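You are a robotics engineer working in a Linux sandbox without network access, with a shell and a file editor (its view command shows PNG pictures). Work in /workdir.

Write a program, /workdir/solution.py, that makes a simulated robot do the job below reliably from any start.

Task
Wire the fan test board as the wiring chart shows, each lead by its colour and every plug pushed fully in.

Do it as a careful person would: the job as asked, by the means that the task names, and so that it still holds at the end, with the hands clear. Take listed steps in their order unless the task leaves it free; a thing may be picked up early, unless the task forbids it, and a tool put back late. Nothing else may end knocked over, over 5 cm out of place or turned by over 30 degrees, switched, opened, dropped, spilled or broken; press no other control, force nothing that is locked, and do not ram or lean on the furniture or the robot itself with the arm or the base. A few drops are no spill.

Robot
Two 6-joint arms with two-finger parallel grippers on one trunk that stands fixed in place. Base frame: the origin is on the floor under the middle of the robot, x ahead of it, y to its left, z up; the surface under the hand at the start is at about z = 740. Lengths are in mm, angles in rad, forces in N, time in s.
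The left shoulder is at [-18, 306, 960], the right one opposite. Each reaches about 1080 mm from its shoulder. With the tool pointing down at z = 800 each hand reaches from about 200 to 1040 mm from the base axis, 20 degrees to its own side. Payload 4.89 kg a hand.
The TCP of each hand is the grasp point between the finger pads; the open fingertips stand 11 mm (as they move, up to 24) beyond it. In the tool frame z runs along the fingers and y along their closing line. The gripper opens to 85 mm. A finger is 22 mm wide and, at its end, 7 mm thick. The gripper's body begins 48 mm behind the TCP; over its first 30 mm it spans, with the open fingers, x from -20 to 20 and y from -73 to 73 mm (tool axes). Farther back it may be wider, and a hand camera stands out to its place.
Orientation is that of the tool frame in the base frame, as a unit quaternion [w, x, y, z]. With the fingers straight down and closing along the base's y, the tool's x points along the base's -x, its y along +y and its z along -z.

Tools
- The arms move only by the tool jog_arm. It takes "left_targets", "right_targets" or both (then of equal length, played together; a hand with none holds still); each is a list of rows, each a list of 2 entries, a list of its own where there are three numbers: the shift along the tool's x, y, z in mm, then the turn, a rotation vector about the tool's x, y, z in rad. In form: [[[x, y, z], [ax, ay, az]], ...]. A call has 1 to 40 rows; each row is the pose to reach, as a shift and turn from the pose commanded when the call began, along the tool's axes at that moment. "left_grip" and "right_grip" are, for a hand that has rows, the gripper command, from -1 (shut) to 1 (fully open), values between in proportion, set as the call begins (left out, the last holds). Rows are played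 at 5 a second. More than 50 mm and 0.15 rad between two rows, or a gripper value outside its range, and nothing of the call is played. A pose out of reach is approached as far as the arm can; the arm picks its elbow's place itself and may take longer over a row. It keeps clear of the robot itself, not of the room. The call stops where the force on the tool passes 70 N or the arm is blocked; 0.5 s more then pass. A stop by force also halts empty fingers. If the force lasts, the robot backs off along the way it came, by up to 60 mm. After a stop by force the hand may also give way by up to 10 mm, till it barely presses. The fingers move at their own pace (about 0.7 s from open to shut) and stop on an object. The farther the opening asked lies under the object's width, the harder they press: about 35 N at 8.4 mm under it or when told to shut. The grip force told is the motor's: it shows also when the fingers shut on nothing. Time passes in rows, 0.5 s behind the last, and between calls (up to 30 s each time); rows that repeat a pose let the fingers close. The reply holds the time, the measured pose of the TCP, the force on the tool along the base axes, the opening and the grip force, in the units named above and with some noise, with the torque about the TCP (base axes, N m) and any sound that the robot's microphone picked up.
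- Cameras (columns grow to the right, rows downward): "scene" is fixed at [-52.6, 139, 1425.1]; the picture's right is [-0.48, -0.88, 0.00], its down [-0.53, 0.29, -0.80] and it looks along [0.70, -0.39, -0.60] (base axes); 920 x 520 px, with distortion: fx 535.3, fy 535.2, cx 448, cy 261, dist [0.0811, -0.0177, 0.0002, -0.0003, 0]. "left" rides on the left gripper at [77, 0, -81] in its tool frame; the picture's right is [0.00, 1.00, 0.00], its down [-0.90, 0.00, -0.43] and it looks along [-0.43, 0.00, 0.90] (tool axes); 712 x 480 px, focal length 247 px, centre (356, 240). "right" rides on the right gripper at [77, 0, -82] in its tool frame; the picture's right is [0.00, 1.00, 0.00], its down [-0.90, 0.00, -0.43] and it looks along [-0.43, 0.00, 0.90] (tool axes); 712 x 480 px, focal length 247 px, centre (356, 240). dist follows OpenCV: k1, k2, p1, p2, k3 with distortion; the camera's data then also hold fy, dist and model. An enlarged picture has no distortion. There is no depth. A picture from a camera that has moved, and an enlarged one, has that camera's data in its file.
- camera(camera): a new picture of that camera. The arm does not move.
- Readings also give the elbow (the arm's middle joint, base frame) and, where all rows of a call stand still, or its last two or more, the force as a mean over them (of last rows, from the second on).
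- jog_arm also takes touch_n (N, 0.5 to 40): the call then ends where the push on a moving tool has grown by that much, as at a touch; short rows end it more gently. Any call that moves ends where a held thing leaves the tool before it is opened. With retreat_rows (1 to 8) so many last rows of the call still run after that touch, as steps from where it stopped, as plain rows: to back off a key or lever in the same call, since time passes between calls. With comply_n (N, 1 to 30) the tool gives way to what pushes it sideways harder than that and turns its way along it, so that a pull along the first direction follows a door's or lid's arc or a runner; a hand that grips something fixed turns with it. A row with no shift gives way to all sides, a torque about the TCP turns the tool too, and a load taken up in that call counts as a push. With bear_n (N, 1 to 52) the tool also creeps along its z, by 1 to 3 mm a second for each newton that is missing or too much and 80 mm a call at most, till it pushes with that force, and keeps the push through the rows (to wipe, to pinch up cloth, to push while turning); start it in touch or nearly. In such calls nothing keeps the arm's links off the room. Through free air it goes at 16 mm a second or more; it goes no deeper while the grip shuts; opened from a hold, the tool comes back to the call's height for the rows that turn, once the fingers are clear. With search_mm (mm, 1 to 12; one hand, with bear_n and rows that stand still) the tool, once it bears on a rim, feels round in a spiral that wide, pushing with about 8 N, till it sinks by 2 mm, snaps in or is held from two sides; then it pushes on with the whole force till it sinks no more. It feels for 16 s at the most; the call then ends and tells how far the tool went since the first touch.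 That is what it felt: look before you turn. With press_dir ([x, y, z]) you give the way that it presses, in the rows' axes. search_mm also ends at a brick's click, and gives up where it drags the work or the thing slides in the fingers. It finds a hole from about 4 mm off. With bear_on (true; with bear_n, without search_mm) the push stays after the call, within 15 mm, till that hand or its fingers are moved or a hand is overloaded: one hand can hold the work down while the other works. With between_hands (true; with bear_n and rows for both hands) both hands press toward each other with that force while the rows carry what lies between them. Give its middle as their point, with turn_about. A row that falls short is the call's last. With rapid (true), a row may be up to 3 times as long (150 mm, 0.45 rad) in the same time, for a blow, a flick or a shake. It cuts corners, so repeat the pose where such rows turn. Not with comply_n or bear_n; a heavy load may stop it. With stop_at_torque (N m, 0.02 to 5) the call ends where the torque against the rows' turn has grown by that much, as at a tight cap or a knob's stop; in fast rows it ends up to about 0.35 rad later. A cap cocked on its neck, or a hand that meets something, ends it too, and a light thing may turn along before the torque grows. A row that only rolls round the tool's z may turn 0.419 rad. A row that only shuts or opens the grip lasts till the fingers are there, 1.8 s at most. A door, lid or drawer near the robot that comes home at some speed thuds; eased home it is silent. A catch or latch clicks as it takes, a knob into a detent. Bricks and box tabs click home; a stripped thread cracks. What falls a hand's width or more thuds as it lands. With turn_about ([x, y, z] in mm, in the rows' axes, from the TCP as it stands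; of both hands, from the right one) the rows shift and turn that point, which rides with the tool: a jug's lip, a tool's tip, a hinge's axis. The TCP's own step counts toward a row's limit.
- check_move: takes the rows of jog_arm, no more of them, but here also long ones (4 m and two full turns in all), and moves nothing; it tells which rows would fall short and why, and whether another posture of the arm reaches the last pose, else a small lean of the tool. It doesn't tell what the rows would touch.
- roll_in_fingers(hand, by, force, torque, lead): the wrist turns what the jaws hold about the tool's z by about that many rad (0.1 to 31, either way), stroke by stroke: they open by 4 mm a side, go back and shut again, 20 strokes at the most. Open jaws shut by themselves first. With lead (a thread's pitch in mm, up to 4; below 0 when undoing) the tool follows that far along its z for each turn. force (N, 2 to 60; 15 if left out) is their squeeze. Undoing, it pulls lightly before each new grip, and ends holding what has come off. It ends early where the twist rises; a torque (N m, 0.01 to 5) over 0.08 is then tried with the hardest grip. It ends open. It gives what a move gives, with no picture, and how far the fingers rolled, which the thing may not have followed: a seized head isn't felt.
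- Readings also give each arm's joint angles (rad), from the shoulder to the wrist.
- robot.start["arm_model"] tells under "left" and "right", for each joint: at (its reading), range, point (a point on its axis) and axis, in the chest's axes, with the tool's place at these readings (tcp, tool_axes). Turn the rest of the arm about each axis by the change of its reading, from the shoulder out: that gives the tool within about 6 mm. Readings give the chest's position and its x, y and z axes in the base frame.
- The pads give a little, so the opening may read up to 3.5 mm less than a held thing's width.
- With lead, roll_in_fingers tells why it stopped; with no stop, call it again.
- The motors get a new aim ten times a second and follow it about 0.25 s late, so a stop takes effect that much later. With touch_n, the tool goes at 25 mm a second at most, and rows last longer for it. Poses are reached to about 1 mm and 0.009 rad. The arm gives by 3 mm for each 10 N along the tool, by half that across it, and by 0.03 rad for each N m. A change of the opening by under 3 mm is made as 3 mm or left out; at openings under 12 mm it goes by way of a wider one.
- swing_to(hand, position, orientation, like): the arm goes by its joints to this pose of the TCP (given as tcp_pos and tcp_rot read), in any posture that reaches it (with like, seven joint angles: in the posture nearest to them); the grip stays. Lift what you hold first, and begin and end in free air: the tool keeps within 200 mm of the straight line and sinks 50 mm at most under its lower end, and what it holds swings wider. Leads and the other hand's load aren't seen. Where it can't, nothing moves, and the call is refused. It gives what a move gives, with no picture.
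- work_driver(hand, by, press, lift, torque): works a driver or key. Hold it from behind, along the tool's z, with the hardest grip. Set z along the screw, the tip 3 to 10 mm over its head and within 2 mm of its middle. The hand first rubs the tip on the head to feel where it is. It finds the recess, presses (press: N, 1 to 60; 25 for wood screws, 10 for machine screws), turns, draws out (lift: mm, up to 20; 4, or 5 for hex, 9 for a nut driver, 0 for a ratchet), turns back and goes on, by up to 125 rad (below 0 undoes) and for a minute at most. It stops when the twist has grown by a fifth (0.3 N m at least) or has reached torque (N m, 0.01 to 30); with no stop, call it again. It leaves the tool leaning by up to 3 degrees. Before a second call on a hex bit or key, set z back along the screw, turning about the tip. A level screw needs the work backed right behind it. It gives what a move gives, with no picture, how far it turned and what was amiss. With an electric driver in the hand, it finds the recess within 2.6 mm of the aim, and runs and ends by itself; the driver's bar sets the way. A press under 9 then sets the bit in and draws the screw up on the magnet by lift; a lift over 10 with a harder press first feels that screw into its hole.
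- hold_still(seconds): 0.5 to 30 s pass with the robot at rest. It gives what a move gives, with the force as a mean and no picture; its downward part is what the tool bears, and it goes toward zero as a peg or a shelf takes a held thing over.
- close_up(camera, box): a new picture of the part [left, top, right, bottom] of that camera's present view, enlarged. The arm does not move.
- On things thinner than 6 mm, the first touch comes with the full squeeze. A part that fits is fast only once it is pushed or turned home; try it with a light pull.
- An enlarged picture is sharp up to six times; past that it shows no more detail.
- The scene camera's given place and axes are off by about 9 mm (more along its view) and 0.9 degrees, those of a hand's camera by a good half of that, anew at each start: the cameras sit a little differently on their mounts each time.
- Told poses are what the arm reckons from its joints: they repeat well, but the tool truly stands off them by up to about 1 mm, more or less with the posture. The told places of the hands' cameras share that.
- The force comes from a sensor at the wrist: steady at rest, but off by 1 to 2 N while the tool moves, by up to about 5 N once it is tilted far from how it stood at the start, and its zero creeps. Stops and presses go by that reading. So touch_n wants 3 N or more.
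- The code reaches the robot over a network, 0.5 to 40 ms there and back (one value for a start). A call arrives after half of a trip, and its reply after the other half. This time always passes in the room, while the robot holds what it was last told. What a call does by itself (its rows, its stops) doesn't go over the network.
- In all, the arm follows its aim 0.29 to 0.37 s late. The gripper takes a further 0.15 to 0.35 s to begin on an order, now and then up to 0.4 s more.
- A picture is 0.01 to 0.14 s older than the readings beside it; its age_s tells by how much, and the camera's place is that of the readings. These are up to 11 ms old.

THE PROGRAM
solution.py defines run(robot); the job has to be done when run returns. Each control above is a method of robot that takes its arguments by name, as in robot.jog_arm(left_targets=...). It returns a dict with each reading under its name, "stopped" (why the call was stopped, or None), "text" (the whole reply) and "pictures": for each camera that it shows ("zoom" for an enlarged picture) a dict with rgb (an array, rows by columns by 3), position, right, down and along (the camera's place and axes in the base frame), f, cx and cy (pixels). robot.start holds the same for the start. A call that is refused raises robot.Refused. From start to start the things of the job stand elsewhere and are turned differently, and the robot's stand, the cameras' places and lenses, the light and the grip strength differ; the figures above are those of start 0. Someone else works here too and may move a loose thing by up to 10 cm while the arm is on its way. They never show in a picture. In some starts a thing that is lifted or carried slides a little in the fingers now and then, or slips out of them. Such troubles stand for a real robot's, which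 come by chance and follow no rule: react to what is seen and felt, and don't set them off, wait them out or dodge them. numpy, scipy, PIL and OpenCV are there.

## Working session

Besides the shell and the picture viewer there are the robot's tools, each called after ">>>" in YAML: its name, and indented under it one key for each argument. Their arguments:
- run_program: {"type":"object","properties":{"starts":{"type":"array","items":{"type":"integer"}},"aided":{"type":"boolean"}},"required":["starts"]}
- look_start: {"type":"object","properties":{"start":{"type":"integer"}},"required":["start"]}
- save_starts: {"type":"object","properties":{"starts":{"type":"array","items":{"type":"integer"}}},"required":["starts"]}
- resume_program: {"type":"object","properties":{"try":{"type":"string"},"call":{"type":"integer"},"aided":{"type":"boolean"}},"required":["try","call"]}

Start 0 reads:
time_s: 0.0
left_tcp_pos: [473.3, -27.7, 1136.2]
left_tcp_rot: [0.001, 0.0, 1.0, 0.0]
left_contact_force: [0.0, 0.0, 0.0]
left_torque: [0.0, 0.0, 0.0]
left_opening: 85.1
left_grip_force: 0.2
left_joint angles: [0.604, 0.243, 0.0, 1.314, 1.559, 1.573, 0.604]
left_elbow: [140.0, 355.8, 1373.1]
right_tcp_pos: [409.3, -481.1, 1117.2]
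right_tcp_rot: [0.0, 0.0, 1.0, 0.0]
right_contact_force: [0.0, 0.0, 0.0]
right_torque: [0.0, 0.0, 0.0]
right_opening: 85.1
right_grip_force: 0.1
right_joint angles: [-0.56, -0.394, 0.0, 1.948, 1.552, 1.571, -0.56]
right_elbow: [-75.1, -327.1, 1351.9]
chest position: [0.0, -0.1, 960.0]
chest axes: [[1.0, 0.0, 0.0], [0.0, 1.0, 0.0], [0.0, 0.0, 1.0]]
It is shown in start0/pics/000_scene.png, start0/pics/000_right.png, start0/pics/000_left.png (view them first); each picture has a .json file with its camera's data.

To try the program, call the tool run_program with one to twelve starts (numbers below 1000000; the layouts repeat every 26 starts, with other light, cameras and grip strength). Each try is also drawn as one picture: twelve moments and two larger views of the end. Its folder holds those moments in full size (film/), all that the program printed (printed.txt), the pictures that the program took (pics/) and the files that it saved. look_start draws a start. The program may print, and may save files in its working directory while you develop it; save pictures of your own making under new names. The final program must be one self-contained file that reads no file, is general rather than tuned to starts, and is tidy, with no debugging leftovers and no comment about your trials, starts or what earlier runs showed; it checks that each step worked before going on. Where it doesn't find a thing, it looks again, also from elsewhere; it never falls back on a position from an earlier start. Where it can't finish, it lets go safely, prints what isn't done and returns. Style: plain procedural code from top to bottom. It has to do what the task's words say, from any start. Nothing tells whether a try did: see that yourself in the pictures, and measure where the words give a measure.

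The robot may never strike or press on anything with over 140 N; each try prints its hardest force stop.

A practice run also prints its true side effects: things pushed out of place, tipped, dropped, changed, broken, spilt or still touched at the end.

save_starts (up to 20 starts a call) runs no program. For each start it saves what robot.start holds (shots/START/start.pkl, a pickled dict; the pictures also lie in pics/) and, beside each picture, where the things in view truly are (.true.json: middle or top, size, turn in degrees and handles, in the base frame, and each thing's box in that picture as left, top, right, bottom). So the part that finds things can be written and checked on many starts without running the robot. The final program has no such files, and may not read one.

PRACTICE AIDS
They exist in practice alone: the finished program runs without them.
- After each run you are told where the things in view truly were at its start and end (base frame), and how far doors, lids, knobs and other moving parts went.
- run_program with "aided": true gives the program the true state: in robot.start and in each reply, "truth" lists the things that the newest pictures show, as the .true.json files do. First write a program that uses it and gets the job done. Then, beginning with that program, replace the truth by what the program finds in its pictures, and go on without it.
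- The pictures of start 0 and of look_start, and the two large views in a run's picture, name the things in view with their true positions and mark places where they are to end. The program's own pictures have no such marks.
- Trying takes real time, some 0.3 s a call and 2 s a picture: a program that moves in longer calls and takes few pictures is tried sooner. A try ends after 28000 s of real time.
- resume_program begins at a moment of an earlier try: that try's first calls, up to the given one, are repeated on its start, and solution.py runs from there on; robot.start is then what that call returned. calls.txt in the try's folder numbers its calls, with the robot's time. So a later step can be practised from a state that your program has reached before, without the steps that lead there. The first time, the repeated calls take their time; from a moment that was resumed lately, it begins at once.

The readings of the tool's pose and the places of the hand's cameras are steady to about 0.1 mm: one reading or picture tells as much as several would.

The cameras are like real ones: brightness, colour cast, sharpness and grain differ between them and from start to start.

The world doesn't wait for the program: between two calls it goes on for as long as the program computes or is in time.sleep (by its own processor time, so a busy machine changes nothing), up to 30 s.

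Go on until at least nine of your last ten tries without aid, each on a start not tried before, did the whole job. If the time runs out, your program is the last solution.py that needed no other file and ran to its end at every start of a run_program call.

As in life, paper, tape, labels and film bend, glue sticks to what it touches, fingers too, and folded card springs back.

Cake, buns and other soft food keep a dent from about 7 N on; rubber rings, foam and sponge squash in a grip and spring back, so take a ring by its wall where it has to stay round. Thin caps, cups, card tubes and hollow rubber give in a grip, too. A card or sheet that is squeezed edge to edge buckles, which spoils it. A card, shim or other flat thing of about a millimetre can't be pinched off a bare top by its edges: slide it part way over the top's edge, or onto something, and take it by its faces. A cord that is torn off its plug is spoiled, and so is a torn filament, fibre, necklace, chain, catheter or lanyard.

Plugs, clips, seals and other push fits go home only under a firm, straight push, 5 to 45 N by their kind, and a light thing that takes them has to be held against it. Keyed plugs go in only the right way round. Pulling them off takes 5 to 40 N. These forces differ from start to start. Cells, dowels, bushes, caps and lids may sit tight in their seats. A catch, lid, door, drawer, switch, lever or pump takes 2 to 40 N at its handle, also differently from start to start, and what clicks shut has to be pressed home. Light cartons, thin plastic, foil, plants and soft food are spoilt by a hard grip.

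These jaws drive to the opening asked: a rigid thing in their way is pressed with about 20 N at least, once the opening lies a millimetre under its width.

```bash
cd /workdir; ls -laR . | head -50; cat start0/pics/*.json
```

```text
.:
total 16
drwxr-xr-x  4 agent agent 4096 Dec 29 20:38 .
drwxr-xr-x 22 root  root  4096 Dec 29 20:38 ..
drwxr-xr-x  2 agent agent 4096 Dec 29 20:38 pics
drwxr-xr-x  3 agent agent 4096 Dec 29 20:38 start0

./pics:
total 8
drwxr-xr-x 2 agent agent 4096 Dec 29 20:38 .
drwxr-xr-x 4 agent agent 4096 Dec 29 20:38 ..

./start0:
total 12
drwxr-xr-x 3 agent agent 4096 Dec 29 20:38 .
drwxr-xr-x 4 agent agent 4096 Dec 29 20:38 ..
drwxr-xr-x 2 agent agent 4096 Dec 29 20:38 pics

./start0/pics:
total 1744
drwxr-xr-x 2 agent agent   4096 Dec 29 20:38 .
drwxr-xr-x 3 agent agent   4096 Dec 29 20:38 ..
-rw-r--r-- 1 agent agent    192 Jan  1  1970 000_left.json
-rw-r--r-- 1 agent agent 508928 Jan  1  1970 000_left.png
-rw-r--r-- 1 agent agent    194 Jan  1  1970 000_right.json
-rw-r--r-- 1 agent agent 572156 Jan  1  1970 000_right.png
-rw-r--r-- 1 agent agent    274 Jan  1  1970 000_scene.json
-rw-r--r-- 1 agent agent 678733 Jan  1  1970 000_scene.png
{"position": [396.1, -28.4, 1216.9], "right": [0.0013, 1.0, 0.003], "down": [0.9015, -0.0024, 0.4328], "along": [0.4328, 0.0021, -0.9015], "f": 247.4, "cx": 356.0, "cy": 240.0, "age_s": 0.099}{"position": [333.2, -481.6, 1199.5], "right": [0.0012, 1.0, 0.0027], "down": [0.9029, -0.0022, 0.4299], "along": [0.4299, 0.0019, -0.9029], "f": 247.4, "cx": 356.0, "cy": 240.0, "age_s": 0.113}{"position": [-52.6, 139.0, 1425.1], "right": [-0.482, -0.8762, 0.0], "down": [-0.526, 0.2893, -0.7998], "along": [0.7007, -0.3855, -0.6003], "f": 535.3, "cx": 448.0, "cy": 261.0, "fy": 535.2, "dist": [0.0811, -0.0177, 0.0002, -0.0003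, 0], "model": "radial", "age_s": 0.116}
```

View /workdir/start0/pics/000_scene.png

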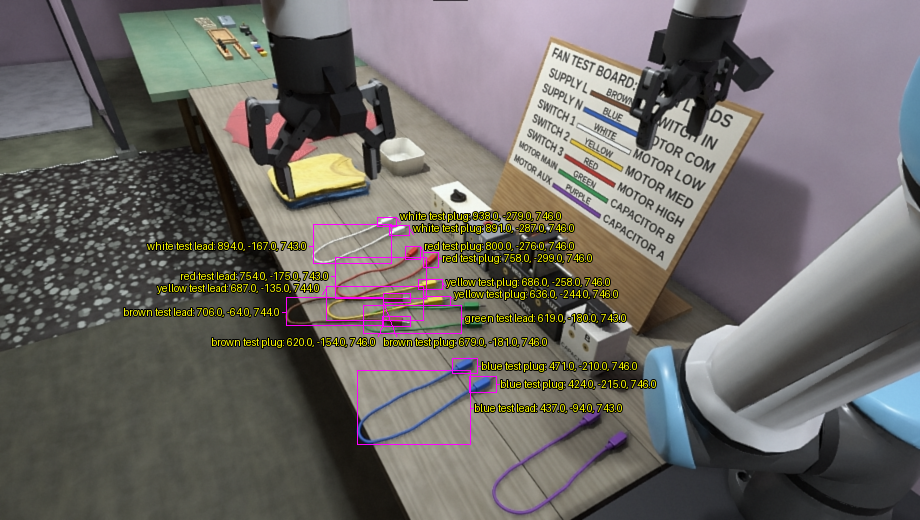

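View /workdir/start0/pics/000_right.png

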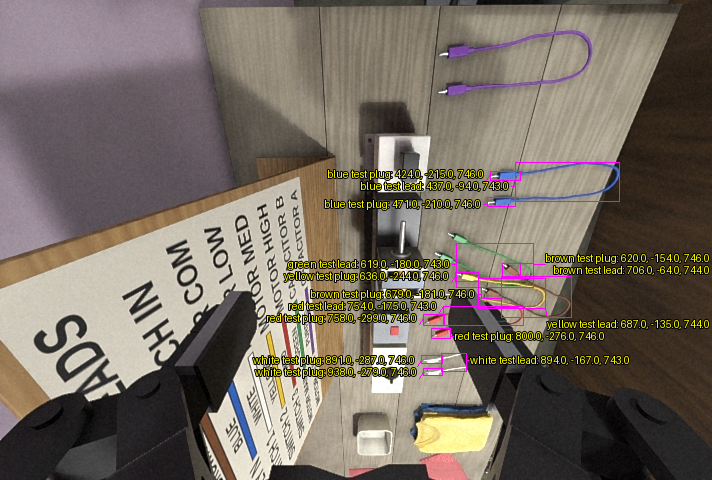

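View /workdir/start0/pics/000_left.png

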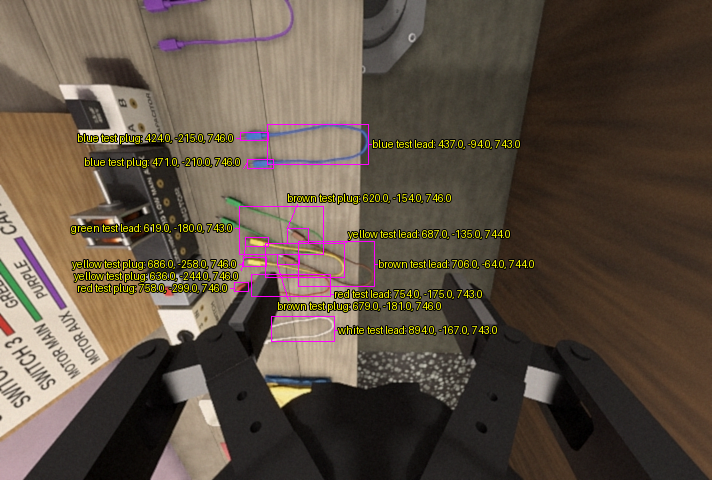

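>>> save_starts:
  starts: [0,1,2,3,4,5,6,7,8,9,10,11,12]

```text
shots/0: start.pkl, pics/000_scene.true.json, pics/000_right.true.json, pics/000_left.true.json
shots/1: start.pkl, pics/000_scene.true.json, pics/000_right.true.json, pics/000_left.true.json
shots/2: start.pkl, pics/000_scene.true.json, pics/000_right.true.json, pics/000_left.true.json
shots/3: start.pkl, pics/000_scene.true.json, pics/000_right.true.json, pics/000_left.true.json
shots/4: start.pkl, pics/000_scene.true.json, pics/000_right.true.json, pics/000_left.true.json
shots/5: start.pkl, pics/000_scene.true.json, pics/000_right.true.json, pics/000_left.true.json
shots/6: start.pkl, pics/000_scene.true.json, pics/000_right.true.json, pics/000_left.true.json
shots/7: start.pkl, pics/000_scene.true.json, pics/000_right.true.json, pics/000_left.true.json
shots/8: start.pkl, pics/000_scene.true.json, pics/000_right.true.json, pics/000_left.true.json
shots/9: start.pkl, pics/000_scene.true.json, pics/000_right.true.json, pics/000_left.true.json
shots/10: start.pkl, pics/000_scene.true.json, pics/000_right.true.json, pics/000_left.true.json
shots/11: start.pkl, pics/000_scene.true.json, pics/000_right.true.json, pics/000_left.true.json
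shots/12: start.pkl, pics/000_scene.true.json, pics/000_right.true.json, pics/000_left.true.json
```

```bash
cd /workdir; nproc; free -g; python3 -c "import cv2, numpy, scipy, PIL; print(cv2.__version__, numpy.__version__, scipy.__version__, PIL.__version__)"; python3 --version; pip list 2>/dev/null; fc-list | head -20
```

```text
2
               total        used        free      shared  buff/cache   available
Mem:               3           0           3           0           0           3
Swap:              0           0           0
4.12.0 2.3.5 1.16.1 12.3.0
Python 3.13.15bash: fc-list: command not found
```

>>> save_starts:
  starts: [13,14,15,16,17,18,19,20,21,22,23,24,25]

```text
shots/13: start.pkl, pics/000_scene.true.json, pics/000_right.true.json, pics/000_left.true.json
shots/14: start.pkl, pics/000_scene.true.json, pics/000_right.true.json, pics/000_left.true.json
shots/15: start.pkl, pics/000_scene.true.json, pics/000_right.true.json, pics/000_left.true.json
shots/16: start.pkl, pics/000_scene.true.json, pics/000_right.true.json, pics/000_left.true.json
shots/17: start.pkl, pics/000_scene.true.json, pics/000_right.true.json, pics/000_left.true.json
shots/18: start.pkl, pics/000_scene.true.json, pics/000_right.true.json, pics/000_left.true.json
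shots/19: start.pkl, pics/000_scene.true.json, pics/000_right.true.json, pics/000_left.true.json
shots/20: start.pkl, pics/000_scene.true.json, pics/000_right.true.json, pics/000_left.true.json
shots/21: start.pkl, pics/000_scene.true.json, pics/000_right.true.json, pics/000_left.true.json
shots/22: start.pkl, pics/000_scene.true.json, pics/000_right.true.json, pics/000_left.true.json
shots/23: start.pkl, pics/000_scene.true.json, pics/000_right.true.json, pics/000_left.true.json
shots/24: start.pkl, pics/000_scene.true.json, pics/000_right.true.json, pics/000_left.true.json
shots/25: start.pkl, pics/000_scene.true.json, pics/000_right.true.json, pics/000_left.true.json
```

```bash
cd /workdir; ls shots/0 shots/0/pics; python3 -c "
import pickle,json
d=pickle.load(open('shots/0/start.pkl','rb'))
for k,v in d.items():
    if k=='pictures':
        for c,p in v.items(): print(c,{a:(b if a!='rgb' else b.shape) for a,b in p.items()})
    else: print(k,v)
"; cat shots/0/pics/000_scene.true.json
```

```text
shots/0:
pics
start.pkl

shots/0/pics:
000_left.json
000_left.png
000_left.true.json
000_right.json
000_right.png
000_right.true.json
000_scene.json
000_scene.png
000_scene.true.json
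stopped None
text time_s: 0.0
left_tcp_pos: [473.3, -27.7, 1136.2]
left_tcp_rot: [0.001, 0.0, 1.0, 0.0]
left_contact_force: [0.0, 0.0, 0.0]
left_torque: [0.0, 0.0, 0.0]
left_opening: 85.1
left_grip_force: 0.2
left_joint angles: [0.604, 0.243, 0.0, 1.314, 1.559, 1.573, 0.604]
left_elbow: [140.0, 355.8, 1373.1]
right_tcp_pos: [409.3, -481.1, 1117.2]
right_tcp_rot: [0.0, 0.0, 1.0, 0.0]
right_contact_force: [0.0, 0.0, 0.0]
right_torque: [0.0, 0.0, 0.0]
right_opening: 85.1
right_grip_force: 0.1
right_joint angles: [-0.56, -0.394, 0.0, 1.948, 1.552, 1.571, -0.56]
right_elbow: [-75.1, -327.1, 1351.9]
chest position: [0.0, -0.1, 960.0]
chest axes: [[1.0, 0.0, 0.0], [0.0, 1.0, 0.0], [0.0, 0.0, 1.0]]
time_s 0.0
left_tcp_pos [473.3, -27.7, 1136.2]
left_tcp_rot [0.001, 0.0, 1.0, 0.0]
left_contact_force [0.0, 0.0, 0.0]
left_torque [0.0, 0.0, 0.0]
left_opening 85.1
left_grip_force 0.2
left_joint angles [0.604, 0.243, 0.0, 1.314, 1.559, 1.573, 0.604]
left_elbow [140.0, 355.8, 1373.1]
right_tcp_pos [409.3, -481.1, 1117.2]
right_tcp_rot [0.0, 0.0, 1.0, 0.0]
right_contact_force [0.0, 0.0, 0.0]
right_torque [0.0, 0.0, 0.0]
right_opening 85.1
right_grip_force 0.1
right_joint angles [-0.56, -0.394, 0.0, 1.948, 1.552, 1.571, -0.56]
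right_elbow [-75.1, -327.1, 1351.9]
chest position [0.0, -0.1, 960.0]
chest axes [[1.0, 0.0, 0.0], [0.0, 1.0, 0.0], [0.0, 0.0, 1.0]]
scene {'position': array([ -52.6,  139. , 1425.1]), 'right': array([-0.482 , -0.8762,  0.    ]), 'down': array([-0.526 ,  0.2893, -0.7998]), 'along': array([ 0.7007, -0.3855, -0.6003]), 'f': 535.3, 'cx': 448.0, 'cy': 261.0, 'fy': 535.2, 'dist': array([ 0.0811, -0.0177,  0.0002, -0.0003,  0.    ]), 'model': 'radial', 'age_s': 0.116, 'rgb': (520, 920, 3)}
right {'position': array([ 333.2, -481.6, 1199.5]), 'right': array([0.0012, 1.    , 0.0027]), 'down': array([ 0.9029, -0.0022,  0.4299]), 'along': array([ 0.4299,  0.0019, -0.9029]), 'f': 247.4, 'cx': 356.0, 'cy': 240.0, 'age_s': 0.113, 'rgb': (480, 712, 3)}
left {'position': array([ 396.1,  -28.4, 1216.9]), 'right': array([0.0013, 1.    , 0.003 ]), 'down': array([ 0.9015, -0.0024,  0.4328]), 'along': array([ 0.4328,  0.0021, -0.9015]), 'f': 247.4, 'cx': 356.0, 'cy': 240.0, 'age_s': 0.099, 'rgb': (480, 712, 3)}
arm_model {'left': {'at': [0.60441, 0.24295, 0.0, 1.31353, 1.55806, 1.57254, 0.60388], 'range': [[-2.96706, 2.96706], [-1.65806, 1.95477], [0.0, 0.0], [0.03491, 2.86234], [-1.15192, 4.76475], [-2.96706, 2.96706], [-3.05433, 3.05433]], 'point': [[60.0, 420.0, 0.0], [-18.4, 306.4, 0.0], [-18.4, 306.4, 0.0], [140.1, 356.2, 412.5], [462.7, 133.4, 418.2], [390.5, 28.9, 418.2], [473.0, -27.8, 318.3]], 'axis': [[0.0, 0.0, -1.0], [0.5682, 0.8229, 0.0], [0.0, 0.0, 0.0], [0.5682, 0.8229, 0.0], [-0.5682, -0.8229, 0.0], [0.8229, -0.5682, 0.0015], [-0.0023, -0.0006, 1.0]], 'slides': [False, False, False, False, False, False, False], 'tcp': [473.3, -27.7, 176.3], 'tool_axes': [[-1.0, 0.0005, -0.0023], [0.0005, 1.0, 0.0006], [0.0023, 0.0006, -1.0]]}, 'right': {'at': [-0.56095, -0.39462, 0.0, 1.94779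, 1.55247, 1.57097, -0.5606], 'range': [[-2.96706, 2.96706], [-1.65806, 1.95477], [0.0, 0.0], [0.03491, 2.86234], [-1.15192, 4.76475], [-2.96706, 2.96706], [-3.05433, 3.05433]], 'point': [[60.0, -420.0, 0.0], [133.4, -303.1, 0.0], [133.4, -303.1, 0.0], [-74.6, -327.2, 392.3], [257.3, -535.7, 399.2], [324.8, -428.1, 399.2], [409.4, -481.3, 299.2]], 'axis': [[0.0, 0.0, 1.0], [0.5319, 0.8468, 0.0], [0.0, 0.0, 0.0], [0.5319, 0.8468, 0.0], [-0.5319, -0.8468, 0.0], [-0.8468, 0.5319, 0.0008], [-0.0007, 0.0003, -1.0]], 'slides': [False, False, False, False, False, False, False], 'tcp': [409.3, -481.2, 157.1], 'tool_axes': [[-1.0, 0.0003, 0.0007], [0.0003, 1.0, 0.0003], [-0.0007, 0.0003, -1.0]]}}
{"time_s": 0.0, "things": [{"name": "brown test lead", "centre": [706.0, -64.0, 744.0], "corners": [[753.0, -4.0, 740.0], [719.0, 12.0, 739.0], [634.0, -134.0, 747.0], [689.0, -159.0, 746.0]], "top_z": 747.0, "box": [286, 297, 383, 325]}, {"name": "brown test plug", "centre": [679.0, -181.0, 746.0], "size": [12.0, 12.0, 51.0], "yaw": 155.0, "tilt": 90, "foot_top_z": [740.0, 752.0], "box": [383, 293, 410, 302]}, {"name": "brown test plug", "centre": [620.0, -154.0, 746.0], "size": [12.0, 12.0, 51.0], "yaw": 144.0, "tilt": 88, "foot_top_z": [740.0, 753.0], "box": [382, 316, 410, 326]}, {"name": "blue test lead", "centre": [437.0, -94.0, 743.0], "corners": [[469.0, -186.0, 746.0], [444.0, -13.0, 742.0], [415.0, -15.0, 742.0], [421.0, -190.0, 746.0]], "top_z": 746.0, "box": [357, 370, 470, 444]}, {"name": "blue test plug", "centre": [471.0, -210.0, 746.0], "size": [12.0, 12.0, 51.0], "yaw": -175.0, "tilt": 90, "foot_top_z": [740.0, 752.0], "box": [452, 358, 477, 373]}, {"name": "blue test plug", "centre": [424.0, -215.0, 746.0], "size": [12.0, 12.0, 51.0], "yaw": -175.0, "tilt": 90, "foot_top_z":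 [740.0, 752.0], "box": [469, 376, 496, 392]}, {"name": "white test lead", "centre": [894.0, -167.0, 743.0], "corners": [[934.0, -255.0, 746.0], [893.0, -88.0, 742.0], [859.0, -97.0, 742.0], [887.0, -263.0, 746.0]], "top_z": 746.0, "box": [313, 224, 391, 263]}, {"name": "white test plug", "centre": [938.0, -279.0, 746.0], "size": [12.0, 12.0, 51.0], "yaw": -170.0, "tilt": 90, "foot_top_z": [740.0, 752.0], "box": [377, 217, 396, 226]}, {"name": "white test plug", "centre": [891.0, -287.0, 746.0], "size": [12.0, 12.0, 51.0], "yaw": -170.0, "tilt": 90, "foot_top_z": [740.0, 752.0], "box": [389, 225, 409, 235]}, {"name": "yellow test lead", "centre": [687.0, -135.0, 744.0], "corners": [[722.0, -65.0, 742.0], [685.0, -61.0, 744.0], [642.0, -220.0, 747.0], [690.0, -234.0, 746.0]], "top_z": 747.0, "box": [326, 286, 423, 320]}, {"name": "yellow test plug", "centre": [686.0, -258.0, 746.0], "size": [12.0, 12.0, 51.0], "yaw": 170.0, "tilt": 90, "foot_top_z": [740.0, 752.0], "box": [418, 279, 442, 289]}, {"name": "yellow test plug", "centre": [636.0, -244.0, 746.0], "size": [12.0, 12.0, 51.0], "yaw": 165.0, "tilt": 88, "foot_top_z": [740.0, 753.0], "box": [423, 296, 450, 305]}, {"name": "red test lead", "centre": [754.0, -175.0, 743.0], "corners": [[788.0, -255.0, 746.0], [770.0, -96.0, 742.0], [734.0, -99.0, 742.0], [746.0, -278.0, 746.0]], "top_z": 746.0, "box": [335, 257, 426, 298]}, {"name": "red test plug", "centre": [800.0, -276.0, 746.0], "size": [12.0, 12.0, 51.0], "yaw": -151.0, "tilt": 90, "foot_top_z": [740.0, 752.0], "box": [405, 246, 420, 259]}, {"name": "red test plug", "centre": [758.0, -299.0, 746.0], "size": [12.0, 12.0, 51.0], "yaw": -152.0, "tilt": 90, "foot_top_z": [740.0, 752.0], "box": [423, 252, 438, 267]}, {"name": "green test lead", "centre": [619.0, -180.0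, 743.0], "corners": [[663.0, -115.0, 742.0], [630.0, -103.0, 742.0], [557.0, -254.0, 746.0], [600.0, -275.0, 746.0]], "top_z": 746.0, "box": [363, 305, 461, 333]}]}
```

```bash
cd /workdir; mkdir -p v; python3 -c "
import cv2,numpy as np
for g in range(0,26,6):
    ims=[cv2.imread(f'shots/{i}/pics/000_scene.png') if i<26 else None for i in range(g,g+6)]
    print([None if i is None else i.shape for i in ims])
    ims=[cv2.resize(i,(920,520)) if i is not None else np.zeros((520,920,3),np.uint8) for i in ims]
    for k,i in enumerate(ims): cv2.putText(i,str(g+k),(10,30),0,1,(0,255,255),2)
    cv2.imwrite(f'v/m{g}.png',np.vstack([np.hstack(ims[j:j+2]) for j in (0,2,4)]))
"
```

```text
[(520, 920, 3), (520, 920, 3), (520, 920, 3), (520, 920, 3), (520, 920, 3), (520, 920, 3)]
[(520, 920, 3), (520, 920, 3), (520, 920, 3), (520, 920, 3), (520, 920, 3), (520, 920, 3)]
[(520, 920, 3), (520, 920, 3), (520, 920, 3), (520, 920, 3), (520, 920, 3), (520, 920, 3)]
[(520, 920, 3), (520, 920, 3), (520, 920, 3), (520, 920, 3), (520, 920, 3), (520, 920, 3)]
[(520, 920, 3), (520, 920, 3), None, None, None, None]
```

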